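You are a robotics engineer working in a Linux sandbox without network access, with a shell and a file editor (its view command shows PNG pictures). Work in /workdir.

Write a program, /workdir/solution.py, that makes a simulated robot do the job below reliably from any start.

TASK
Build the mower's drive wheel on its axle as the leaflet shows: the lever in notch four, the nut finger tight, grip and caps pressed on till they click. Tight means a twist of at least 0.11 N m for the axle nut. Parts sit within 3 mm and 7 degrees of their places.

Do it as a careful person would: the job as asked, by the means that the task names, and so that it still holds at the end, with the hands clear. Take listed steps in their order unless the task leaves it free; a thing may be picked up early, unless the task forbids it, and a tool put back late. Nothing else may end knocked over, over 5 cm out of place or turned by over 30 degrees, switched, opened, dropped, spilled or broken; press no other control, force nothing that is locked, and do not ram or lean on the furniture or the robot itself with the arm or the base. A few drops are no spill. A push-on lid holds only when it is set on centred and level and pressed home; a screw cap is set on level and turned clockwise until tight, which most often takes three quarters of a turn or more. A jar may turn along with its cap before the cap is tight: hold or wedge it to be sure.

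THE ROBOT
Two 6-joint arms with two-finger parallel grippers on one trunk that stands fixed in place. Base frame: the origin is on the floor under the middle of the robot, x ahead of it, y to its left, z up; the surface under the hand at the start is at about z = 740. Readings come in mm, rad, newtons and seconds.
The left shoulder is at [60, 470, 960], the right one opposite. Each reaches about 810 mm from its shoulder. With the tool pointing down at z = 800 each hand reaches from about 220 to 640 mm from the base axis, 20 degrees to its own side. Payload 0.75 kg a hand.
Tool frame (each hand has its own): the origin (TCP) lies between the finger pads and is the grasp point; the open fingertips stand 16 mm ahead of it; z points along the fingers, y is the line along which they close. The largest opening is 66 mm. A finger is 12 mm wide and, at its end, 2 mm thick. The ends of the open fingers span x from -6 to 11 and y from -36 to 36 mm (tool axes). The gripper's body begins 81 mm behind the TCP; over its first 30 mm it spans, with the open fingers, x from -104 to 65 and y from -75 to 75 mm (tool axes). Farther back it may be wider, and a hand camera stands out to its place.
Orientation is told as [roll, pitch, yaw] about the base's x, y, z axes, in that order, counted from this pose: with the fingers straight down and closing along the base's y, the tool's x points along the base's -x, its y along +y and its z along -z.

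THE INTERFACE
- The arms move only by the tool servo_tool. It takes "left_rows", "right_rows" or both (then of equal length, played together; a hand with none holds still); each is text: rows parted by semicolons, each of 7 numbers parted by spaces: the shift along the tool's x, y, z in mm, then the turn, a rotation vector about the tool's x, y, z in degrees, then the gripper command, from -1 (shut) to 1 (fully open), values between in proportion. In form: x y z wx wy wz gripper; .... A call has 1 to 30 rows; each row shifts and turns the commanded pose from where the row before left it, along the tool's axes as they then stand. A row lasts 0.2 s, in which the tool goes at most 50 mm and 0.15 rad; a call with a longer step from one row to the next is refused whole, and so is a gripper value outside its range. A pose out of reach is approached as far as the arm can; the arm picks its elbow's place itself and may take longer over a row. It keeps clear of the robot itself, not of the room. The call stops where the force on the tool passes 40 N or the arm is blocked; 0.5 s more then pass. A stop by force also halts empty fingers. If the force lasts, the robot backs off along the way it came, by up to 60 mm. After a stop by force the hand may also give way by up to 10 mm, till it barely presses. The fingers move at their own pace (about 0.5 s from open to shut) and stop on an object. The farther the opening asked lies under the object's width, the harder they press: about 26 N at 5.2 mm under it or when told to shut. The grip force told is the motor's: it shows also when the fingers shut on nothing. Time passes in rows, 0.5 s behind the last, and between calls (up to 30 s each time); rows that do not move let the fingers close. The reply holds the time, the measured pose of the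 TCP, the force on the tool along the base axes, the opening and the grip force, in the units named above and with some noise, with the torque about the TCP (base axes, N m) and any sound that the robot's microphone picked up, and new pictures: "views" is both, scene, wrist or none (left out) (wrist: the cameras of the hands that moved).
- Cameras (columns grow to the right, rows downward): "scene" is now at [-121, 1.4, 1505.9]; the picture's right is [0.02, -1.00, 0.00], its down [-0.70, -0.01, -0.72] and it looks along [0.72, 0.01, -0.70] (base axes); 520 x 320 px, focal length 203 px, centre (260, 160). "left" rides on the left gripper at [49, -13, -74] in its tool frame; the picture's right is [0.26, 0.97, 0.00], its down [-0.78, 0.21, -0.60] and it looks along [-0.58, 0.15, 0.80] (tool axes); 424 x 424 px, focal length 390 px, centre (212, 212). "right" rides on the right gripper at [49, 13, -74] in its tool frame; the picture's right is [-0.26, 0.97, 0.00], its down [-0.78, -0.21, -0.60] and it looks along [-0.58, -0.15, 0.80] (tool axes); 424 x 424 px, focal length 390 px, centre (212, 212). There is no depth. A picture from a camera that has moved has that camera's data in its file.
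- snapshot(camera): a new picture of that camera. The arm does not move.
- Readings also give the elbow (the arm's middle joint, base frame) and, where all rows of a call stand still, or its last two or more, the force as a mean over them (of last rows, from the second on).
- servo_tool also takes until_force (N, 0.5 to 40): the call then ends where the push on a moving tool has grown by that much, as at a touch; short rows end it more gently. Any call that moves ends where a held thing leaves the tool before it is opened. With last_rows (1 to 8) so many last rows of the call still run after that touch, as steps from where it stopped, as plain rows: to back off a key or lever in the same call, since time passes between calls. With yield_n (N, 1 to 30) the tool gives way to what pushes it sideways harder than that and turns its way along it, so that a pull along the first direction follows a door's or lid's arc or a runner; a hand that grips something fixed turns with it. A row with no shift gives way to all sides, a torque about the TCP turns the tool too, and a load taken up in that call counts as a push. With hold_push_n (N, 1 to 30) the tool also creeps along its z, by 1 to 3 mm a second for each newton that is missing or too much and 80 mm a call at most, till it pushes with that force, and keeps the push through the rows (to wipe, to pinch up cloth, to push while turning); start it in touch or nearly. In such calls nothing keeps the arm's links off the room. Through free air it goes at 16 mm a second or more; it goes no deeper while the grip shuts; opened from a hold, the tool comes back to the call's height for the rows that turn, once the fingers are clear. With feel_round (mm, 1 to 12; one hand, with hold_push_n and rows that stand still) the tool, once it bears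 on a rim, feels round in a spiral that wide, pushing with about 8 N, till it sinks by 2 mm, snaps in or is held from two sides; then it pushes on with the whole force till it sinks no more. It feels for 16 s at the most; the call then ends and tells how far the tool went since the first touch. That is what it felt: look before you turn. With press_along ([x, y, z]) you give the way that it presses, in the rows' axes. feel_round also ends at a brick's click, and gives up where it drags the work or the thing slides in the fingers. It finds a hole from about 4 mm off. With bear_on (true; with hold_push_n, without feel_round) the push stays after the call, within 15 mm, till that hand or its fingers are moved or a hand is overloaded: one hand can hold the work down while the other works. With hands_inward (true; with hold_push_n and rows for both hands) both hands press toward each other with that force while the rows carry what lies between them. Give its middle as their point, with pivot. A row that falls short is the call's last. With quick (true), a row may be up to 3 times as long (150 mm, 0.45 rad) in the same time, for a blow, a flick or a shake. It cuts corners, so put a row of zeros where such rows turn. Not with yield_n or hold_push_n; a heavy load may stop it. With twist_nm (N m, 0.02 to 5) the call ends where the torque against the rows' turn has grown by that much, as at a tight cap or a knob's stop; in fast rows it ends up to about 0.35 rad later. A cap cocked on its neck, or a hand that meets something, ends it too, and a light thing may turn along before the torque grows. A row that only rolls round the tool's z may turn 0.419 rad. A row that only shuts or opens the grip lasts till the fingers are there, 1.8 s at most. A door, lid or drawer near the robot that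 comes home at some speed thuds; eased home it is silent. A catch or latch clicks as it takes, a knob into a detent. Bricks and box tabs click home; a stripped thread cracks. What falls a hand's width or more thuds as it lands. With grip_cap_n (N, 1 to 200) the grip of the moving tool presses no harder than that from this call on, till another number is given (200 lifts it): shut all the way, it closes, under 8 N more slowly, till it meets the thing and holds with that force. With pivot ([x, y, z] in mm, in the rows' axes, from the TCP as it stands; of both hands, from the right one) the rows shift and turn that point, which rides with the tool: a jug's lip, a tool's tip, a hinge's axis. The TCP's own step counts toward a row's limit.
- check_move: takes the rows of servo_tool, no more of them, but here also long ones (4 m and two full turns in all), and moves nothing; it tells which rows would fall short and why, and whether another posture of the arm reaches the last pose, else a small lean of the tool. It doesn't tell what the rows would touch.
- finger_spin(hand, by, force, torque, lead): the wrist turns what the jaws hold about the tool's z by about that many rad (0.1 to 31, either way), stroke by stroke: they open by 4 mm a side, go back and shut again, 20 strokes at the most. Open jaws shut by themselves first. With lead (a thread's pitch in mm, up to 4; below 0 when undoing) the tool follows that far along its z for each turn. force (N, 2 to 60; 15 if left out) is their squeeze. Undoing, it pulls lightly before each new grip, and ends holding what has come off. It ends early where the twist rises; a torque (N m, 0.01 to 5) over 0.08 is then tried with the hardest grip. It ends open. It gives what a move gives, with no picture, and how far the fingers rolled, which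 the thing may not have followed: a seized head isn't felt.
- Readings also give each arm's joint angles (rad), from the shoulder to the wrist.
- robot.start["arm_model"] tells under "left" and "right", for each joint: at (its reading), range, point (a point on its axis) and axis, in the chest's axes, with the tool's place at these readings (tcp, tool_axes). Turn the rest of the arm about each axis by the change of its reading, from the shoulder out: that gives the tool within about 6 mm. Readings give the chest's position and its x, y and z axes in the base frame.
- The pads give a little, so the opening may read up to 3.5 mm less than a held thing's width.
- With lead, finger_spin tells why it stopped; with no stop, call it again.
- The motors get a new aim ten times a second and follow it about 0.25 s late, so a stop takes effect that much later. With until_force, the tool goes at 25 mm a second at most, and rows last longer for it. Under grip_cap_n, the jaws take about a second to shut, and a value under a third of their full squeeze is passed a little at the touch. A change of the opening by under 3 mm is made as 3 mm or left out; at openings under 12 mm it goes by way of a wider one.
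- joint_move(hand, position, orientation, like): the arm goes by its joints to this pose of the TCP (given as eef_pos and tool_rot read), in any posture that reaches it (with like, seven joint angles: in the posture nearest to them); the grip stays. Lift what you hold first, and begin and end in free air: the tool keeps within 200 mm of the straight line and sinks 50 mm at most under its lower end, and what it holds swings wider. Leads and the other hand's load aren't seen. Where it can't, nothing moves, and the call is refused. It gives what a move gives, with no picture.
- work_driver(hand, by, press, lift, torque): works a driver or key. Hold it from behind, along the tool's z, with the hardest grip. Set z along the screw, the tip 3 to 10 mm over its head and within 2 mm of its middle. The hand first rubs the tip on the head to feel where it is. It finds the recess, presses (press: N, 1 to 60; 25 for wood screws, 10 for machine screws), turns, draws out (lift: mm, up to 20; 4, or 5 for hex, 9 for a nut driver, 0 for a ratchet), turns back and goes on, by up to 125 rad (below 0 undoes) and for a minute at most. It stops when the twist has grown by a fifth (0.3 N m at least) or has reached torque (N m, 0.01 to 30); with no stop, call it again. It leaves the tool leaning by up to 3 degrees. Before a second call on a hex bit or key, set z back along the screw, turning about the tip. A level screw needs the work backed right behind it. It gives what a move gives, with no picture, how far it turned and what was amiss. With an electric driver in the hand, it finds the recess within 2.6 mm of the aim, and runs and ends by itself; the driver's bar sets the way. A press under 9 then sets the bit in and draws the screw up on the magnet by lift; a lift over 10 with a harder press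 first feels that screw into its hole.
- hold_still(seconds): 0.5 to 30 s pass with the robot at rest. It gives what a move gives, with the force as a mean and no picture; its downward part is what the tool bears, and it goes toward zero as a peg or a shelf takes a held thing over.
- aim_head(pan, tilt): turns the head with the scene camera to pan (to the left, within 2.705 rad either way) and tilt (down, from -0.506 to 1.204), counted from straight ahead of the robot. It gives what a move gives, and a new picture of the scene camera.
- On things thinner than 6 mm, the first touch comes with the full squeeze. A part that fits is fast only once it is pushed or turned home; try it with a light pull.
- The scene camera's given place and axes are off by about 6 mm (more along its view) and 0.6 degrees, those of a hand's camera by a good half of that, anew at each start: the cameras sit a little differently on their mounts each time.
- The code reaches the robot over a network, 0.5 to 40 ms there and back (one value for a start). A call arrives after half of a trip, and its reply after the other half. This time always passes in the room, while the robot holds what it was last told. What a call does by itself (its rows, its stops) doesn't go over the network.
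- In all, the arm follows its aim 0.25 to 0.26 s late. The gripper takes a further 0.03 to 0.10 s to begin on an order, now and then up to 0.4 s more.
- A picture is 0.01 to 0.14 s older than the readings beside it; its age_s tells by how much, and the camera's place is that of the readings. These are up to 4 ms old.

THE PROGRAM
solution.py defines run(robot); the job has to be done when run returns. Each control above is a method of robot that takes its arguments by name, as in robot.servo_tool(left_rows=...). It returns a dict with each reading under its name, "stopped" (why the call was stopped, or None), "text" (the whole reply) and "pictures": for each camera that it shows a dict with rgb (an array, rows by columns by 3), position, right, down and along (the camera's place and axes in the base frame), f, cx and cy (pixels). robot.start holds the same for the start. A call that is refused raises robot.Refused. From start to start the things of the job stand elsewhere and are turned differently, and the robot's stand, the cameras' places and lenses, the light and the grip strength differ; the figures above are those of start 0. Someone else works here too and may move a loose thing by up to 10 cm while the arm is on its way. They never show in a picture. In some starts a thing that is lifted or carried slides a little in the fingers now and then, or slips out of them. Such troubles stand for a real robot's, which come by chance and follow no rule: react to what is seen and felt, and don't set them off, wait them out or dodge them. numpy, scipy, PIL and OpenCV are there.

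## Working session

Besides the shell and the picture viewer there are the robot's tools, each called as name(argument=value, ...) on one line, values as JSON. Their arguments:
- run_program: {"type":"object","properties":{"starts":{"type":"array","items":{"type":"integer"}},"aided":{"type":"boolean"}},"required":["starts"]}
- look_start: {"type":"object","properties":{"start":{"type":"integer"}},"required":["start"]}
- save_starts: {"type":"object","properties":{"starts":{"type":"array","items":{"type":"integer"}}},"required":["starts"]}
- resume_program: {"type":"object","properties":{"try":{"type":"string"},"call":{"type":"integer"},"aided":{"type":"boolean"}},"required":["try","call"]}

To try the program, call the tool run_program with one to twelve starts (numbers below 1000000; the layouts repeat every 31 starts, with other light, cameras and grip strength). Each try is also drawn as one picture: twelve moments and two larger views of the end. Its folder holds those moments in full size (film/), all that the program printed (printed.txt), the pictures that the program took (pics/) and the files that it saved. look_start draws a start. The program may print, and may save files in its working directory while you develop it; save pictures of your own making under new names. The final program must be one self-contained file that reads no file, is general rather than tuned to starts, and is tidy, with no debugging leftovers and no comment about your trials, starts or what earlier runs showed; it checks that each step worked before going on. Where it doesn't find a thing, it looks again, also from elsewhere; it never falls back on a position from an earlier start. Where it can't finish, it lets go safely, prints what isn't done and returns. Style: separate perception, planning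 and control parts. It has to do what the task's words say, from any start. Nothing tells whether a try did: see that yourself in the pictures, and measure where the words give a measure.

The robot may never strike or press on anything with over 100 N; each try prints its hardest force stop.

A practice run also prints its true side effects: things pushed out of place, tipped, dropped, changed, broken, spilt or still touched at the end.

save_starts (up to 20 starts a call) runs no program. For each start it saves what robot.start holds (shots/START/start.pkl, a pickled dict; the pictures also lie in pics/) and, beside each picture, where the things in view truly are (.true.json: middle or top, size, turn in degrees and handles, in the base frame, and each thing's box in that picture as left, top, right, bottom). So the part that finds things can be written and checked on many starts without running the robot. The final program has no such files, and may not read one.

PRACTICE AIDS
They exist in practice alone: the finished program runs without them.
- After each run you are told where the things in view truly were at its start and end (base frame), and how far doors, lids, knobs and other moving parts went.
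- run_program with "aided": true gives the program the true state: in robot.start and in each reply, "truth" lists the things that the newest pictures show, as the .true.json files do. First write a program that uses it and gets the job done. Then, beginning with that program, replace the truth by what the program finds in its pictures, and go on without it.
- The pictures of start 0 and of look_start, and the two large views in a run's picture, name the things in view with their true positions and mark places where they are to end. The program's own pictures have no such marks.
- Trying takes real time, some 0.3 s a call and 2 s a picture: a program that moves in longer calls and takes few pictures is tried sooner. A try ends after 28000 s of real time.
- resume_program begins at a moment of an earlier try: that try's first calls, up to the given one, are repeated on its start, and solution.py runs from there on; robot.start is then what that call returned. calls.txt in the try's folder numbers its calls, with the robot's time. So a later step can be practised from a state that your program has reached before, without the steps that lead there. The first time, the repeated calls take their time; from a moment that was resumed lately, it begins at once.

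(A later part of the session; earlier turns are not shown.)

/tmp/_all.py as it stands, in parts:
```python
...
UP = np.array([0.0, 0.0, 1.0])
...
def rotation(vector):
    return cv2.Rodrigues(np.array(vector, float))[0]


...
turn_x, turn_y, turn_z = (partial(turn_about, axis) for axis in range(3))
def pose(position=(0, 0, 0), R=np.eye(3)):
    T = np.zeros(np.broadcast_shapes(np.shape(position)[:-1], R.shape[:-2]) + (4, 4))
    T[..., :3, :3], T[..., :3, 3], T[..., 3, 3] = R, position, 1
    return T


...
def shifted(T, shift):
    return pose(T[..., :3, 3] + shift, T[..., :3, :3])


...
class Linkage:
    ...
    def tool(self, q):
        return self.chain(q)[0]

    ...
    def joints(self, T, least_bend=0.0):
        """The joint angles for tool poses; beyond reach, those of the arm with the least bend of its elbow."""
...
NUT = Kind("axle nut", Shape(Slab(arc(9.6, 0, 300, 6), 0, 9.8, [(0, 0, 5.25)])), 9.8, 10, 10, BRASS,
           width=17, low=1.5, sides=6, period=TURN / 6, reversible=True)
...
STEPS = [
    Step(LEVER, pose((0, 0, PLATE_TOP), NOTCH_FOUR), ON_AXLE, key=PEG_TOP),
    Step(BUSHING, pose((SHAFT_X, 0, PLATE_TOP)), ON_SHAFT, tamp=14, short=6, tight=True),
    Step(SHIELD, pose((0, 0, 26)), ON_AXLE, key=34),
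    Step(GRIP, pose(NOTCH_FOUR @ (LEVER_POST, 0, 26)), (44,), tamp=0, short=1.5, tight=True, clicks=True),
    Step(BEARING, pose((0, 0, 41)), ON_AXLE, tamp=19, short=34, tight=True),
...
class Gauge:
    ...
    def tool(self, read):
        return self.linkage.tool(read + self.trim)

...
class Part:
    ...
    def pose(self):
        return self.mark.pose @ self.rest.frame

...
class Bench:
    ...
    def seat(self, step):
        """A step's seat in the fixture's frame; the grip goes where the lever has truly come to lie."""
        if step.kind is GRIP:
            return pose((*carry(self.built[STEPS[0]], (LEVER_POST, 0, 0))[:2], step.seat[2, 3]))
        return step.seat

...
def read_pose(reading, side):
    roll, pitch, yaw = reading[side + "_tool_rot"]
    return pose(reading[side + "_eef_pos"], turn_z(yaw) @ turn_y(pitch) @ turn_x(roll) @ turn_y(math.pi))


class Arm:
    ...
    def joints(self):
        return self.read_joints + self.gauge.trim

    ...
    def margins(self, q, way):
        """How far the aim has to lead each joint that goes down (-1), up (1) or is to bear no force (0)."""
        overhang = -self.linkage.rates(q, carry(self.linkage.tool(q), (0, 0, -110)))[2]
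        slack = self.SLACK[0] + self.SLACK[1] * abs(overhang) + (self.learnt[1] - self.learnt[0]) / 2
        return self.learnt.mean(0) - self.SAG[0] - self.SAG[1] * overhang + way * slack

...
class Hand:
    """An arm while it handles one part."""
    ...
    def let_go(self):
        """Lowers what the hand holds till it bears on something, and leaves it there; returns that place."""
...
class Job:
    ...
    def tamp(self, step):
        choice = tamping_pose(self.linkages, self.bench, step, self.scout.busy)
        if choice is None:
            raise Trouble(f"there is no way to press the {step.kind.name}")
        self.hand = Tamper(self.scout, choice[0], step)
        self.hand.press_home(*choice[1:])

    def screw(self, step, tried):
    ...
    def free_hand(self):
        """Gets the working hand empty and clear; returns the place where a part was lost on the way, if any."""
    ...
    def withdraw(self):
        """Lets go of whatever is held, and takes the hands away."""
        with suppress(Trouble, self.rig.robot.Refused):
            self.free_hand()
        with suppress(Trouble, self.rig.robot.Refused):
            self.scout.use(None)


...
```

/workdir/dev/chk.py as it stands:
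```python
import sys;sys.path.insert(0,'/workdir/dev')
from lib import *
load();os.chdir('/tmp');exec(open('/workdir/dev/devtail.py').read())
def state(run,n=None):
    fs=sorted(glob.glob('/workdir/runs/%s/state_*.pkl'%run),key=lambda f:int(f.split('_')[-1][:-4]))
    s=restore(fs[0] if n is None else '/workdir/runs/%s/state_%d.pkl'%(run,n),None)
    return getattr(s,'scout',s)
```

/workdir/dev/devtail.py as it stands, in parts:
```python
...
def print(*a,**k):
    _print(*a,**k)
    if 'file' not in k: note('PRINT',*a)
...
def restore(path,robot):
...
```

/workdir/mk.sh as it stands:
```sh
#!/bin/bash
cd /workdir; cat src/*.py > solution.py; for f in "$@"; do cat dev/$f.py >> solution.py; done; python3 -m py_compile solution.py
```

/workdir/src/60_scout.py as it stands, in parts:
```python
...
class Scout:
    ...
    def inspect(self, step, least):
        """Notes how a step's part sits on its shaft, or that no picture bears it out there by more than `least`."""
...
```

```bash
cd /workdir && cat > dev/mock.py <<'EOF'
exec(open('/workdir/dev/chk.py').read())
class Mock:
    class Refused(Exception): pass
    def __init__(s,rig,floor=0):
        s.rig=rig;s.r=dict(rig.reading);s.cmd={k:a.aim for k,a in rig.arms.items()};s.pics={k:a.gauge.picture for k,a in rig.arms.items()};s.n=0;s.width=17
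    def out(s,side,pic=False,stop=None):
        a=s.rig.arms[side];q=a.linkage.joints(s.cmd[side]);T=a.linkage.tool(q-a.margins(q,a.way))
        R=T[:3,:3]@turn_y(math.pi);s.r=dict(s.r)
        s.r[side+'_eef_pos']=T[:3,3];s.r[side+'_tool_rot']=[math.atan2(R[2,1],R[2,2]),-math.asin(R[2,0]),math.atan2(R[1,0],R[0,0])]
        s.r['pictures']={side:s.pics[side]} if pic else {};s.r['stopped']=stop;s.r['text']='';s.r[side+'_mean force']=None;s.r[side+'_contact_force']=[0,0,0];_N[0]+=1;return s.r
    def servo_tool(s,left_rows=None,right_rows=None,views=None,**k):
        side='left' if left_rows else 'right'
        for row in (left_rows or right_rows).split(';'):
            v=np.array(row.split(),float);assert np.isfinite(v).all();s.cmd[side]=s.cmd[side]@pose(v[:3],rotation(np.radians(v[3:6])))
            o=(v[6]+1)*33;s.r[side+'_gripper_width']=max(o,s.width)
        return s.out(side,bool(views))
    def joint_move(s,hand,position,orientation,like):
        s.cmd[hand]=read_pose({hand+'_eef_pos':position,hand+'_tool_rot':orientation},hand);return s.out(hand)
job=restore('/workdir/runs/022_start5/state_660.pkl',None);m=job.rig.robot=Mock(job.rig);b=job.bench
b.built[STEPS[12]]=pose((0,0,92));job.rig.reading['pictures']={}
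print(job.screw(STEPS[12],[]))
m.width=0
for i in (13,4,3,1):
    b.built[STEPS[i]]=shifted(b.seat(STEPS[i]),3*UP);job.tamp(STEPS[i])
print(job.free_hand());job.hand=Hand(job.scout,'right',NUT);print(job.hand.let_go());job.scout.inspect(STEPS[12],.5);job.withdraw()
EOF
python3 dev/mock.py; grep -v "line up\|TRUTH" /tmp/notes.txt | sed 's/  */ /g' | cut -c1-140 | head -24;  grep -v "line up\|TRUTH" /tmp/notes.txt | sed 's/  */ /g' | cut -c1-140 | grep -A3 "tamp" | head -12
```

```text
False
 0 sweep right [ 0. 181.3 -3.7]
 1 fixture 0.07 306 [ 0. -0.2 -0.1 0. 0. -0. ]
 1 nut 0.11 169 [ 0.4 -0.3 -0.5 -0. 0. -0.9] 91.41525048311144
 6 lower [-0.1 0.1 -0. ] 0.0
 8 stroke 150 154 0.15 [0.06, -0.01, -0.03] [0 0 0] 17.0 91.90653980921911
 10 nut 0.14 212 [-0.1 0.1 -0.2 0. -0. 14.7] 91.11263158229599
 10 advance 154 0 False
 13 stroke 176 180 0.15 [0.06, -0.01, -0.03] [0 0 0] 17.0 91.26618057099927
 15 nut 0.14 212 [ 0.1 0.2 0.1 0. -0. 14. ] 90.65554999122992
 15 advance 180 0 False
 18 stroke 176 180 0.15 [0.06, -0.01, -0.03] [0 0 0] 17.0 90.51617755747543
 20 nut 0.13 212 [-0. 0.1 -0. 0. -0. 14. ] 89.75749423836203
 20 advance 180 0 False
 23 stroke 176 180 0.15 [0.06, -0.01, -0.03] [0 0 0] 17.0 89.76609297411949
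 25 nut 0.13 212 [ 0.1 0.2 0.2 0. -0. 14.4] 89.16691687850141
 25 advance 180 0 False
 28 stroke 176 180 0.15 [0.06, -0.01, -0.03] [0 0 0] 17.0 89.01614646572727
 30 nut 0.13 212 [-0. 0.1 0. 0. -0. 14. ] 88.27203054849417
 30 advance 180 0 False
 33 stroke 176 180 0.15 [0.06, -0.01, -0.03] [0 0 0] 17.0 88.26603209785185
 35 nut 0.14 212 [ 0.1 0.2 0.2 0. -0. 14. ] 87.67441612834432
 35 advance 180 0 False
 38 stroke 176 180 0.15 [0.06, -0.01, -0.03] [0 0 0] 17.0 87.51608422208085
 40 nut 0.14 191 [ -0.1 0.4 -0.2 -0. -0. -11. ] 86.57744938364783
 416 tamp [-0.1 0.1 -1.2] 0.0 0.0 right lean 0
 417 tamp [-0.1 0. -7.2] 0.0 0.0 right lean 0
 418 tamp [ -0. 0.1 -12.9] 0.0 0.0 right lean 0
 419 tamp [ -0.1 0. -18.9] 0.0 0.0 right lean 0
 420 tamp [ -0. 0.1 -24.4] 0.0 0.0 right lean 0
 421 tamp [ -0.1 0. -30.5] 0.0 0.0 right lean 0
 422 tamp [ 0.1 0.2 -36.3] 0.0 0.0 right lean 0
 423 tamp [ 0.1 0.2 -42.1] 0.0 0.0 right lean 0
 424 tamp [ 0. 0.2 -47.9] 0.0 0.0 right lean 0
 425 tamp [ 0. 0.2 -53.8] 0.0 0.0 right lean 0
 426 tamp [ 0. 0.2 -59.7] 0.0 0.0 right lean 0
 427 tamp [ -0. 0.1 -65.6] 0.0 0.0 right lean 0Traceback (most recent call last):
  File "/workdir/dev/mock.py", line 24, in <module>
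    b.built[STEPS[i]]=shifted(b.seat(STEPS[i]),3*UP);job.tamp(STEPS[i])
                                                     ~~~~~~~~^^^^^^^^^^
  File "/tmp/_all.py", line 2655, in tamp
    raise Trouble(f"there is no way to press the {step.kind.name}")
Trouble: there is no way to press the ball bearing
```

```bash
cd /workdir && sed -i 's/for i in (13,4,3,1):/for i in (13,3):/' dev/mock.py && python3 dev/mock.py && ./mk.sh devtail opt
```

```text
False
None
[ 378.  -207.5  861.7]
```

run_program(starts=[3,4,6,7,9,10,11,12,17,19,20,14], aided=true)

```text
start 3: the program ran to its end; ended at 1421 s after 720 calls; force stops 1, the hardest at 42 N; side effects: none; picture: runs/023_start3/film.png
truly, at the start (base frame, mm): bronze bushing middle [458.0, -300.0, 748.0], turned -77.0 degrees; height lever middle [402.0, -586.0, 753.0], turned 28.0 degrees; dust shield middle [572.0, -351.0, 747.0], turned -67.0 degrees; pinion gear middle [358.0, -471.0, 747.0], turned -13.0 degrees; ball bearing middle [407.0, 55.0, 744.0], turned 113.0 degrees; drive wheel middle [574.0, 174.0, 763.0], turned -175.0 degrees; steel washer middle [300.0, 205.0, 755.0], turned -90.0 degrees; lever grip middle [459.0, -446.0, 751.0], turned 49.0 degrees; axle nut middle [391.0, 99.0, 745.0], turned 167.0 degrees; hub cap middle [594.0, -205.0, 758.0], turned 138.0 degrees; leaflet middle [806.0, -153.0, 873.0], turned -90.0 degrees
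truly, at the end (base frame, mm): ball bearing middle [450.0, -165.0, 814.0], turned -88.0 degrees; drive wheel middle [450.0, -165.0, 793.0], turned -92.0 degrees; steel washer middle [450.0, -165.0, 820.0], turned 27.0 degrees; lever grip middle [414.0, -292.0, 780.0], turned 4.0 degrees; hub cap middle [450.0, -165.0, 822.0], turned 81.0 degrees; crank gear middle [500.0, -770.0, 751.0], turned -55.0 degrees
The wheel is built.

start 4: the program ran to its end; ended at 3889 s after 1364 calls; force stops 0; side effects: none; picture: runs/023_start4/film.png
truly, at the start (base frame, mm): height lever middle [594.0, -380.0, 753.0], turned 87.0 degrees; dust shield middle [453.0, -412.0, 747.0], turned -65.0 degrees; bronze washer middle [305.0, -400.0, 755.0], turned -90.0 degrees; pinion gear middle [328.0, -147.0, 747.0], turned -111.0 degrees; ball bearing middle [351.0, 126.0, 744.0], turned 32.0 degrees; ball bearing middle [367.0, 254.0, 744.0], turned 99.0 degrees; drive wheel middle [534.0, 113.0, 763.0], turned 112.0 degrees; lever grip middle [495.0, -285.0, 751.0], turned -37.0 degrees; pinion cap middle [286.0, -335.0, 744.0], turned -6.0 degrees; hub cap middle [304.0, -5.0, 758.0], turned -120.0 degrees
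truly, at the end (base frame, mm): drive wheel middle [450.0, -115.0, 793.0], turned -21.0 degrees; lever grip middle [414.0, -241.0, 780.0], turned -40.0 degrees; hub cap middle [474.0, -86.0, 829.0], turned 130.0 degrees; sump cover middle [352.0, -814.0, 766.0], turned -90.0 degrees
the spacer sleeve sits askew in the fingers
the hub cap does not show on its shaft
the hub cap is not found
the hub cap is not found
the hub cap is not found
the hub cap is not found
the hub cap is not found
the hub cap is not found
the hub cap is not found
the hub cap is not found
the hub cap is not found
Stopping: the hub cap could not be seated
Not done: hub cap

start 6: the program ran to its end; ended at 1603 s after 778 calls; force stops 0; side effects: none; picture: runs/023_start6/film.png
truly, at the start (base frame, mm): height lever middle [497.0, -496.0, 753.0], turned -87.0 degrees; dust shield middle [374.0, -333.0, 747.0], turned 70.0 degrees; bronze washer middle [255.0, -400.0, 755.0], turned -90.0 degrees; pinion gear middle [428.0, -592.0, 747.0], turned -58.0 degrees; ball bearing middle [585.0, -97.0, 744.0], turned -113.0 degrees; ball bearing middle [234.0, 105.0, 744.0], turned 121.0 degrees; spacer sleeve middle [399.0, 16.0, 750.0], turned 153.0 degrees; drive wheel middle [492.0, 206.0, 763.0], turned 144.0 degrees; lever grip middle [492.0, -330.0, 751.0], turned -167.0 degrees; pinion cap middle [274.0, -448.0, 744.0], turned 39.0 degrees; hub cap middle [511.0, -101.0, 758.0], turned -88.0 degrees
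truly, at the end (base frame, mm): height lever middle [382.0, -177.0, 771.0], turned -106.0 degrees; drive wheel middle [400.0, -115.0, 793.0], turned -111.0 degrees; lever grip middle [363.0, -242.0, 780.0], turned 141.0 degrees; hub cap middle [400.0, -115.0, 822.0], turned -24.0 degrees; crank gear middle [450.0, -720.0, 751.0], turned -55.0 degrees; sump cover middle [302.0, -814.0, 766.0], turned -90.0 degrees; drive pulley middle [525.0, -715.0, 749.0], turned -90.0 degrees
the hub cap is not where it was
the drive wheel is not in the fingers, which stand at 0 mm
The wheel is built.

start 7: the program ran to its end; ended at 2008 s after 1018 calls; force stops 1, the hardest at 47 N; side effects: none; picture: runs/023_start7/film.png
truly, at the start (base frame, mm): height lever middle [663.0, -365.0, 753.0], turned -100.0 degrees; dust shield middle [530.0, -236.0, 747.0], turned 148.0 degrees; bronze washer middle [355.0, -300.0, 755.0], turned -90.0 degrees; pinion gear middle [365.0, -387.0, 747.0], turned -16.0 degrees; ball bearing middle [419.0, 450.0, 744.0], turned 145.0 degrees; ball bearing middle [437.0, 365.0, 744.0], turned 164.0 degrees; spacer sleeve middle [583.0, 377.0, 750.0], turned 112.0 degrees; drive wheel middle [560.0, 223.0, 763.0], turned 8.0 degrees; steel washer middle [350.0, 355.0, 755.0], turned -90.0 degrees; lever grip middle [441.0, -521.0, 751.0], turned 117.0 degrees; hub cap middle [361.0, 60.0, 758.0], turned 88.0 degrees
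truly, at the end (base frame, mm): height lever middle [482.0, -77.0, 771.0], turned -106.0 degrees; ball bearing middle [500.0, -15.0, 814.0], turned -75.0 degrees; drive wheel middle [500.0, -15.0, 793.0], turned 94.0 degrees; steel washer middle [500.0, -15.0, 820.0], turned 19.0 degrees; lever grip middle [464.0, -142.0, 780.0], turned -54.0 degrees; axle nut middle [500.0, -15.0, 827.0], turned 76.0 degrees; hub cap middle [500.0, -15.0, 822.0], turned 180.0 degrees; sump cover middle [402.0, -714.0, 766.0], turned -90.0 degrees; crank gear middle [550.0, -620.0, 751.0], turned -55.0 degrees; camshaft middle [570.0, -710.0, 784.0], turned -140.0 degrees; drive pulley middle [625.0, -615.0, 749.0], turned -90.0 degrees
the height lever is not in the fingers, which stand at 0 mm
the dust shield sticks 22 mm above its seat
The wheel is built.

start 9: the program ran to its end; ended at 1530 s after 718 calls; force stops 0; side effects: none; picture: runs/023_start9/film.png
truly, at the start (base frame, mm): bronze bushing middle [628.0, -286.0, 748.0], turned 112.0 degrees; height lever middle [300.0, -212.0, 753.0], turned 125.0 degrees; dust shield middle [450.0, -339.0, 747.0], turned -99.0 degrees; pinion gear middle [234.0, -458.0, 747.0], turned 78.0 degrees; ball bearing middle [238.0, -74.0, 744.0], turned -42.0 degrees; ball bearing middle [404.0, 329.0, 744.0], turned -19.0 degrees; drive wheel middle [422.0, 164.0, 763.0], turned -80.0 degrees; steel washer middle [250.0, 255.0, 755.0], turned -90.0 degrees; lever grip middle [448.0, -472.0, 751.0], turned -54.0 degrees; pinion cap middle [479.0, -241.0, 744.0], turned 78.0 degrees; hub cap middle [507.0, 3.0, 758.0], turned 140.0 degrees
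truly, at the end (base frame, mm): height lever middle [382.0, -177.0, 771.0], turned -106.0 degrees; drive wheel middle [400.0, -116.0, 793.0], turned 44.0 degrees; lever grip middle [364.0, -242.0, 780.0], turned 6.0 degrees; hub cap middle [400.0, -116.0, 822.0], turned 178.0 degrees; crank gear middle [450.0, -720.0, 751.0], turned -55.0 degrees; sump cover middle [302.0, -814.0, 766.0], turned -90.0 degrees; drive pulley middle [525.0, -715.0, 749.0], turned -90.0 degrees
the dust shield is not in the fingers, which stand at 0 mm
The wheel is built.

start 10: the program ran to its end; ended at 4038 s after 1395 calls; force stops 2, the hardest at 42 N; side effects: none; picture: runs/023_start10/film.png
truly, at the start (base frame, mm): bronze bushing middle [394.0, -121.0, 748.0], turned 23.0 degrees; height lever middle [489.0, -294.0, 753.0], turned -45.0 degrees; dust shield middle [409.0, -492.0, 747.0], turned -172.0 degrees; bronze washer middle [355.0, -400.0, 755.0], turned -90.0 degrees; pinion gear middle [604.0, -432.0, 747.0], turned -68.0 degrees; ball bearing middle [353.0, 111.0, 744.0], turned 73.0 degrees; ball bearing middle [354.0, -213.0, 744.0], turned -108.0 degrees; spacer sleeve middle [355.0, 348.0, 750.0], turned 116.0 degrees; drive wheel middle [516.0, 236.0, 763.0], turned 21.0 degrees; steel washer middle [350.0, 255.0, 755.0], turned -90.0 degrees; lever grip middle [727.0, -460.0, 751.0], turned 169.0 degrees; pinion cap middle [514.0, -496.0, 744.0], turned -164.0 degrees; axle nut middle [524.0, 74.0, 745.0], turned -166.0 degrees; hub cap middle [674.0, -280.0, 758.0], turned 19.0 degrees
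truly, at the end (base frame, mm): height lever middle [482.0, -176.0, 771.0], turned -107.0 degrees; drive wheel middle [500.0, -115.0, 793.0], turned 32.0 degrees; lever grip middle [463.0, -241.0, 780.0], turned -20.0 degrees; hub cap middle [508.0, -151.0, 828.0], turned 0.0 degrees; sump cover middle [402.0, -814.0, 766.0], turned -90.0 degrees; crank gear middle [550.0, -720.0, 751.0], turned -55.0 degrees
the steel washer is not in the fingers, which stand at 0 mm
the hub cap is not where it was
the hub cap does not show on its shaft
the hub cap is not found
the hub cap is not found
the hub cap is not found
the hub cap is not found
the hub cap is not found
the hub cap is not found
the hub cap is not found
the hub cap is not found
Stopping: the hub cap could not be seated
Not done: hub cap

start 11: the program ran to its end; ended at 3613 s after 1312 calls; force stops 1, the hardest at 42 N; side effects: none; picture: runs/023_start11/film.png
truly, at the start (base frame, mm): bronze bushing middle [531.0, -243.0, 748.0], turned 106.0 degrees; height lever middle [600.0, -450.0, 753.0], turned -94.0 degrees; dust shield middle [372.0, -297.0, 747.0], turned 20.0 degrees; pinion gear middle [443.0, -440.0, 747.0], turned 56.0 degrees; ball bearing middle [581.0, -118.0, 744.0], turned -29.0 degrees; ball bearing middle [305.0, 31.0, 744.0], turned 39.0 degrees; spacer sleeve middle [356.0, 44.0, 750.0], turned -5.0 degrees; drive wheel middle [508.0, 121.0, 763.0], turned -6.0 degrees; lever grip middle [520.0, -338.0, 751.0], turned 1.0 degrees; axle nut middle [502.0, -119.0, 745.0], turned 151.0 degrees; hub cap middle [283.0, -175.0, 758.0], turned 83.0 degrees
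truly, at the end (base frame, mm): height lever middle [383.0, -177.0, 771.0], turned -106.0 degrees; drive wheel middle [400.0, -115.0, 793.0], turned 21.0 degrees; lever grip middle [365.0, -242.0, 780.0], turned 18.0 degrees; hub cap middle [406.0, -158.0, 827.0], turned 150.0 degrees; crank gear middle [450.0, -720.0, 751.0], turned -55.0 degrees; sump cover middle [302.0, -814.0, 766.0], turned -90.0 degrees; drive pulley middle [525.0, -715.0, 749.0], turned -90.0 degrees
the dust shield is not where it was
the ball bearing is not in the fingers, which stand at 0 mm
the hub cap does not show on its shaft
the hub cap is not found
the hub cap is not found
the hub cap is not found
the hub cap is not found
the hub cap is not found
the hub cap is not found
the hub cap is not found
the hub cap is not found
the hub cap is not found
Stopping: the hub cap could not be seated
Not done: hub cap

start 12: the program ran to its end; ended at 1856 s after 921 calls; force stops 1, the hardest at 43 N; side effects: none; picture: runs/023_start12/film.png
truly, at the start (base frame, mm): height lever middle [635.0, -302.0, 753.0], turned -17.0 degrees; dust shield middle [422.0, -341.0, 747.0], turned -107.0 degrees; pinion gear middle [351.0, -217.0, 747.0], turned 155.0 degrees; ball bearing middle [293.0, -182.0, 744.0], turned -113.0 degrees; ball bearing middle [324.0, 323.0, 744.0], turned -4.0 degrees; drive wheel middle [490.0, 177.0, 763.0], turned -21.0 degrees; lever grip middle [427.0, -218.0, 751.0], turned -179.0 degrees; axle nut middle [461.0, 359.0, 745.0], turned 164.0 degrees; hub cap middle [510.0, -19.0, 758.0], turned 29.0 degrees; leaflet middle [736.0, -33.0, 873.0], turned -92.0 degrees
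truly, at the end (base frame, mm): height lever middle [383.0, -77.0, 771.0], turned -106.0 degrees; ball bearing middle [400.0, -15.0, 814.0], turned 60.0 degrees; drive wheel middle [400.0, -15.0, 793.0], turned 146.0 degrees; steel washer middle [400.0, -15.0, 820.0], turned 91.0 degrees; lever grip middle [364.0, -142.0, 780.0], turned -40.0 degrees; axle nut middle [400.0, -15.0, 827.0], turned 170.0 degrees; hub cap middle [400.0, -15.0, 822.0], turned 73.0 degrees; crank gear middle [450.0, -620.0, 751.0], turned -55.0 degrees; sump cover middle [302.0, -714.0, 766.0], turned -90.0 degrees; camshaft middle [470.0, -710.0, 784.0], turned -140.0 degrees; drive pulley middle [525.0, -615.0, 749.0], turned -90.0 degrees
the ball bearing is not where it was
the hub cap does not go onto its shaft
The wheel is built.

start 17: the program ran to its end; ended at 2371 s after 1109 calls; force stops 1, the hardest at 45 N; side effects: none; picture: runs/023_start17/film.png
truly, at the start (base frame, mm): height lever middle [670.0, -217.0, 753.0], turned 4.0 degrees; dust shield middle [465.0, -402.0, 747.0], turned -88.0 degrees; bronze washer middle [405.0, -250.0, 755.0], turned -90.0 degrees; pinion gear middle [468.0, -85.0, 747.0], turned 72.0 degrees; ball bearing middle [397.0, -43.0, 744.0], turned -170.0 degrees; ball bearing middle [412.0, 56.0, 744.0], turned 146.0 degrees; spacer sleeve middle [370.0, 123.0, 750.0], turned -69.0 degrees; drive wheel middle [588.0, 306.0, 763.0], turned -20.0 degrees; lever grip middle [387.0, -112.0, 751.0], turned -88.0 degrees; pinion cap middle [556.0, -375.0, 744.0], turned -50.0 degrees; axle nut middle [358.0, 236.0, 745.0], turned 177.0 degrees; hub cap middle [666.0, -44.0, 758.0], turned -12.0 degrees
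truly, at the end (base frame, mm): height lever middle [532.0, -27.0, 771.0], turned -106.0 degrees; drive wheel middle [550.0, 35.0, 793.0], turned 50.0 degrees; lever grip middle [513.0, -92.0, 780.0], turned 149.0 degrees; hub cap middle [550.0, 35.0, 822.0], turned -26.0 degrees; sump cover middle [452.0, -664.0, 766.0], turned -90.0 degrees; crank gear middle [600.0, -570.0, 751.0], turned -55.0 degrees; camshaft middle [620.0, -660.0, 784.0], turned -140.0 degrees
the spacer sleeve is not found
The wheel is built.

start 19: the program ran to its end; ended at 1961 s after 987 calls; force stops 0; side effects: none; picture: runs/023_start19/film.png
truly, at the start (base frame, mm): bronze bushing middle [341.0, -124.0, 748.0], turned 134.0 degrees; height lever middle [627.0, -198.0, 753.0], turned -113.0 degrees; dust shield middle [459.0, -176.0, 747.0], turned 12.0 degrees; pinion gear middle [497.0, -368.0, 747.0], turned -33.0 degrees; ball bearing middle [611.0, -25.0, 744.0], turned 67.0 degrees; ball bearing middle [433.0, 308.0, 744.0], turned 57.0 degrees; spacer sleeve middle [576.0, 176.0, 750.0], turned 0.0 degrees; drive wheel middle [577.0, 317.0, 763.0], turned 92.0 degrees; steel washer middle [350.0, 355.0, 755.0], turned -90.0 degrees; lever grip middle [410.0, -318.0, 751.0], turned 162.0 degrees; pinion cap middle [514.0, -272.0, 744.0], turned -44.0 degrees; hub cap middle [361.0, 66.0, 758.0], turned 173.0 degrees
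truly, at the end (base frame, mm): height lever middle [483.0, -77.0, 771.0], turned -106.0 degrees; drive wheel middle [501.0, -14.0, 793.0], turned -53.0 degrees; lever grip middle [465.0, -142.0, 780.0], turned 125.0 degrees; hub cap middle [501.0, -14.0, 822.0], turned -133.0 degrees; sump cover middle [402.0, -714.0, 766.0], turned -90.0 degrees; crank gear middle [550.0, -620.0, 751.0], turned -55.0 degrees; camshaft middle [570.0, -710.0, 784.0], turned -140.0 degrees; drive pulley middle [625.0, -615.0, 749.0], turned -90.0 degrees
The wheel is built.

start 20: the program ran to its end; ended at 1438 s after 753 calls; force stops 0; side effects: none; picture: runs/023_start20/film.png
truly, at the start (base frame, mm): bronze bushing middle [391.0, -185.0, 748.0], turned 179.0 degrees; height lever middle [624.0, -351.0, 753.0], turned -49.0 degrees; dust shield middle [581.0, -637.0, 747.0], turned -120.0 degrees; bronze washer middle [355.0, -450.0, 755.0], turned -90.0 degrees; pinion gear middle [422.0, -524.0, 747.0], turned -35.0 degrees; ball bearing middle [397.0, -6.0, 744.0], turned 103.0 degrees; ball bearing middle [385.0, -85.0, 744.0], turned 84.0 degrees; spacer sleeve middle [478.0, 305.0, 750.0], turned 9.0 degrees; drive wheel middle [566.0, 126.0, 763.0], turned 167.0 degrees; steel washer middle [350.0, 205.0, 755.0], turned -90.0 degrees; lever grip middle [365.0, -567.0, 751.0], turned 133.0 degrees; pinion cap middle [691.0, -515.0, 744.0], turned -33.0 degrees; axle nut middle [318.0, 49.0, 745.0], turned -21.0 degrees; hub cap middle [617.0, -504.0, 758.0], turned -23.0 degrees
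truly, at the end (base frame, mm): height lever middle [482.0, -227.0, 771.0], turned -106.0 degrees; drive wheel middle [500.0, -165.0, 793.0], turned 153.0 degrees; steel washer middle [327.0, 32.0, 741.0], turned -96.0 degrees; lever grip middle [463.0, -292.0, 780.0], turned -65.0 degrees; axle nut middle [542.0, -366.0, 745.0], turned 65.0 degrees; hub cap middle [617.0, -504.0, 758.0], turned -23.0 degrees
the steel washer is not in the fingers, which stand at 14 mm
the steel washer is not in the fingers, which stand at 0 mm
the steel washer is not in the fingers, which stand at 0 mm
the steel washer is not in the fingers, which stand at 0 mm
the steel washer is not in the fingers, which stand at 0 mm
the steel washer is not in the fingers, which stand at 0 mm
the steel washer is not in the fingers, which stand at 0 mm
the steel washer is not in the fingers, which stand at 0 mm
the steel washer is not in the fingers, which stand at 0 mm
the steel washer is not in the fingers, which stand at 0 mm
Stopping: the steel washer could not be seated
Not done: steel washer, axle nut, hub cap

start 14: the program ran to its end; ended at 3464 s after 1213 calls; force stops 2, the hardest at 44 N; side effects: none; picture: runs/023_start14/film.png
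truly, at the start (base frame, mm): bronze bushing middle [587.0, -299.0, 748.0], turned 91.0 degrees; height lever middle [604.0, -413.0, 753.0], turned 102.0 degrees; dust shield middle [463.0, -277.0, 747.0], turned 71.0 degrees; bronze washer middle [305.0, -350.0, 755.0], turned -90.0 degrees; pinion gear middle [424.0, -502.0, 747.0], turned 62.0 degrees; ball bearing middle [551.0, 113.0, 744.0], turned -148.0 degrees; ball bearing middle [406.0, 111.0, 744.0], turned 47.0 degrees; spacer sleeve middle [469.0, 108.0, 750.0], turned -117.0 degrees; drive wheel middle [516.0, 351.0, 763.0], turned 102.0 degrees; lever grip middle [511.0, -407.0, 751.0], turned 132.0 degrees; axle nut middle [325.0, 246.0, 745.0], turned 52.0 degrees; hub cap middle [573.0, 39.0, 758.0], turned 27.0 degrees; leaflet middle [750.0, -98.0, 873.0], turned -94.0 degrees
truly, at the end (base frame, mm): height lever middle [432.0, -127.0, 771.0], turned -107.0 degrees; drive wheel middle [450.0, -66.0, 793.0], turned -139.0 degrees; lever grip middle [412.0, -192.0, 780.0], turned -10.0 degrees; hub cap middle [573.0, 39.0, 758.0], turned 27.0 degrees; sump cover middle [352.0, -764.0, 766.0], turned -90.0 degrees; crank gear middle [500.0, -670.0, 751.0], turned -55.0 degrees; drive pulley middle [575.0, -665.0, 749.0], turned -90.0 degrees
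the pinion gear is not in the fingers, which stand at 0 mm
the fingers do not get hold of the nut on the axle
the axle nut is not found
the axle nut is not found
the axle nut is not found
the axle nut is not found
the axle nut is not found
the axle nut is not found
the axle nut is not found
the axle nut is not found
the axle nut is not found
Stopping: the axle nut could not be seated
Not done: axle nut, hub cap
```

```bash
cd /workdir; cat > st <<'EOF'
#!/bin/bash
# st RUN "from" "to" : notes of one step
./nt $1 | awk -v a="CHECKPOINT $2" 'index($0,"CHECKPOINT"){p=index($0,a)>0} p' | awk '/ true /{printf "  => %s t%s",$3,$5;next} {printf "\n%s",$0}' | sed 's/\[ /[/g; s/ \]/]/g; s/-0\. /0 /g; s/ 0\. / 0 /g'
EOF
chmod +x st; for s in 4 11; do ./st 023_start$s "hub cap" | grep -v "lower\|sync" | head -28; done
```

```text
 725 CHECKPOINT hub cap
 725 hub cap right cost 0.2 lean 7.0 via None
 733 shut hub cap 44.9 off [-0.8 0 -1.1 -0.1 -0.5 0.2]
 735 held 0.85 344 44.9 [0.5 -0.1 -0.2 0 0.1 -0.]
 736 held 0.22 240 44.6 [-3.6 0.4 -2.4 0.5 -11. 0.1]
 739 dipped 75 92.0 [-0.5 6.3 27.5 1.5 -0.8 0.2] [-7. -2. 23.] 44.6 1592.3  => 86.0 t64
 741 slid 90.9 [0.9 8. 26.4 1.9 -1.2 0.1] [-2.9 3.4 21.6] 44.4 1596.3  => 86.0 t70
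 743 held 0.2 240 44.4 [-0.9 -0.5 -1.5 0.3 -10.3 0.1]
 745 dipped 75 89.0 [1.9 5.5 24.5 1. -1. 0.2] [-5. 0 23.7] 44.4 1603.0  => 86.0 t75
 747 slid 87.2 [4.4 7. 22.7 1.4 -1.7 0.] [2.4 7.7 20.5] 44.4 1606.6  => 88.0 t83
 751 held 0.2 228 44.4 [-4.3 2.4 -2.2 0.2 -10.3 0.1]
 751 felt 86.6 [3.6 -3. 22.1 -0.6 -0.5 -0.2] [2.1 2.9 7.2] 44.4 1610.6  => 88.0 t86
 753 held 0.2 293 44.4 [9.1 3.6 -3.1 -1. 28.5 0.1]
 755 dipped 75 85.5 [5.3 -0.7 21. 0.4 -1.3 0.] [-2.8 -4.5 20.] 44.4 1617.1  => 90.0 t90
 757 slid 85.4 [5.6 0.1 20.9 0.6 -1.5 -0.] [-4.4 -7.3 20.5] 44.4 1620.3  => 90.0 t90
 761 held 0.27 320 44.4 [0.9 -3.2 -1.7 0.8 -5.6 0.2]
 761 felt 83.9 [5.7 -13.1 19.4 -1.1 1. -0.4] [-1.4 -0.5 1.1] 44.4 1629.3  => 88.0 t93
 763 held 0.26 322 44.4 [1. -2.9 -1.7 -0.1 -5.6 0.]
 765 dipped 75 84.5 [8.1 -5.8 20. 0.1 -1. -0.3] [-0.6 -7.5 21.5] 44.4 1636.0  => 89.0 t93
 767 slid 83.6 [10.1 -5.1 19.1 0.2 -1.5 -0.6] [6.2 -4.2 22.] 44.4 1639.3  => 89.0 t95
 771 held 0.26 319 44.4 [-3.7 -1.8 -0.7 -0.3 -7.5 -0.1]
 771 felt 84.7 [1.8 5.9 20.2 -0.6 1. -0.6] [3.9 4.2 9.] 44.4 1648.6  => 90.0 t98
 773 held 0.27 325 44.4 [-3.6 -0.1 -0.7 0.8 -7.5 0.]
 775 dipped 75 84.7 [2.6 0.6 20.2 0.2 -0.9 0.2] [2.3 1. 23.5] 44.4 1654.7  => 90.0 t95
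 777 slid 84.0 [3.3 1.7 19.5 1.1 -0.9 -0.1] [-0.7 0.7 23.9] 44.4 1657.7  => 90.0 t97
 779 STOP it sank and bears again, or is held from two sides
 781 held 0.25 311 44.4 [0.9 2.5 0.1 0.7 -5.4 0.2]

 704 CHECKPOINT hub cap
 704 hub cap right cost 0.2 lean -0.0 via None
 712 shut hub cap 44.5 off [-3. 0.2 -0.6 -0.5 -1.4 -0.3]
 714 held 0.71 349 44.5 [0. -0.5 -0.4 0.7 -0.1 0.]
 715 held 0.33 314 44.5 [16.1 -2.8 -0.9 3.2 31.9 -0.8]
 718 dipped 75 95.9 [-2.8 14.6 32. 2.6 -1.3 0.7] [-6.3 5.4 24.9] 44.5 1434.5  => 85.0 t58
 720 slid 82.3 [6.4 1.9 18.4 1.2 -1.3 -0.1] [1.3 5.9 18.6] 44.2 1439.5  => 85.0 t89
 722 held 0.2 328 44.2 [-2.7 -3. -5.7 0.4 1.9 0.]
 724 dipped 75 81.6 [3.5 0 17.7 0.5 -0.7 0.1] [3. 1.6 19.8] 44.2 1445.0  => 86.0 t90
 726 slid 76.0 [2.3 -0.7 12.1 0.2 -0.4 0.] [1.6 2. 16.3] 41.5 1447.6  => 85.0 t90
 730 held 0.24 298 41.5 [-1.3 5.9 2.2 -1.7 -13.2 -0.5]
 730 felt 75.7 [3. 2.7 11.9 -0.8 0.6 0.9] [0. 0.8 2.7] 41.5 1465.8  => 85.0 t91
 732 held 0.11 308 41.5 [-0.4 0.2 0 0. 0 0.]
 736 dipped 75 75.3 [0.4 0.4 11.4 0.1 0.4 0.1] [-1.1 -2.6 13.] 41.5 1473.7  => 86.0 t90
 738 slid 74.6 [0.4 0.6 10.7 0 -0.4 0.2] [-0.3 2.5 20.7] 41.5 1475.5  => 86.0 t90
 742 held 0.18 302 41.2 [0.7 4.3 2.3 0.7 -10.7 0.1]
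 742 felt 72.6 [7.2 -13.9 8.7 -2. 0.7 0.1] [2.8 3.6 5.] 41.2 1486.7  => 83.0 t92
 744 down 70.8 [11. -10.2 6.9 -0.3 -0.9 -0.6] [4.8 -5.6 20.8] 41.2 1489.3  => 83.0 t93
 746 wiggled 71.0 [12.4 -7.1 7.2 0 -1.5 -0.1] [7. -4.3 19.6] 41.0 1495.0  => 83.0 t92
 761 tamp [0.7 -5.1 -6.1] 2.5 0.0 right lean 0
 762 tamp [-0.7 -5.9 -15.4] 13.2 0.0 right lean 0
 763 press 6 [-0.5 -5.8 92.5] [-1. 0.3 -0.1] [-8.2 -11.8 21.8] 21.31 2
 764 press 12 [-0.3 -5.9 92.4] [-0.9 0.3 -0.1] [-7.3 -11.2 28.7] 28.67 2
 765 press 17 [-0.3 -5.9 92.4] [-0.9 0.3 -0.1] [-8.9 -12.7 31.] 30.59 2
 766 STOP the force on the tool passed its limit at 42 N (the readings are from after the stop)
 767 press 21 [0.7 -8.1 92.6] [-1.1 0.3 0.] [2.1 2.6 2.9] 2.9 2
 767 tamped 55.6 64.0
```

```bash
cd /workdir && wc -l src/*.py && ls
```

```text
   122 src/00_head.py
    53 src/05_kin.py
   161 src/10_solids.py
    51 src/12_bulk.py
   194 src/14_things.py
   192 src/20_fit.py
   120 src/25_calib.py
   212 src/30_find.py
   174 src/35_bench.py
   126 src/40_plan.py
   318 src/45_grasp.py
   229 src/50_arm.py
   157 src/60_scout.py
   646 src/70_job.py
  2755 total
__pycache__
dev
grid.py
mk.sh
nt
nut
pics
runs
sheet.py
shots
solution.py
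src
src_022
st
start0
up.py
v
```

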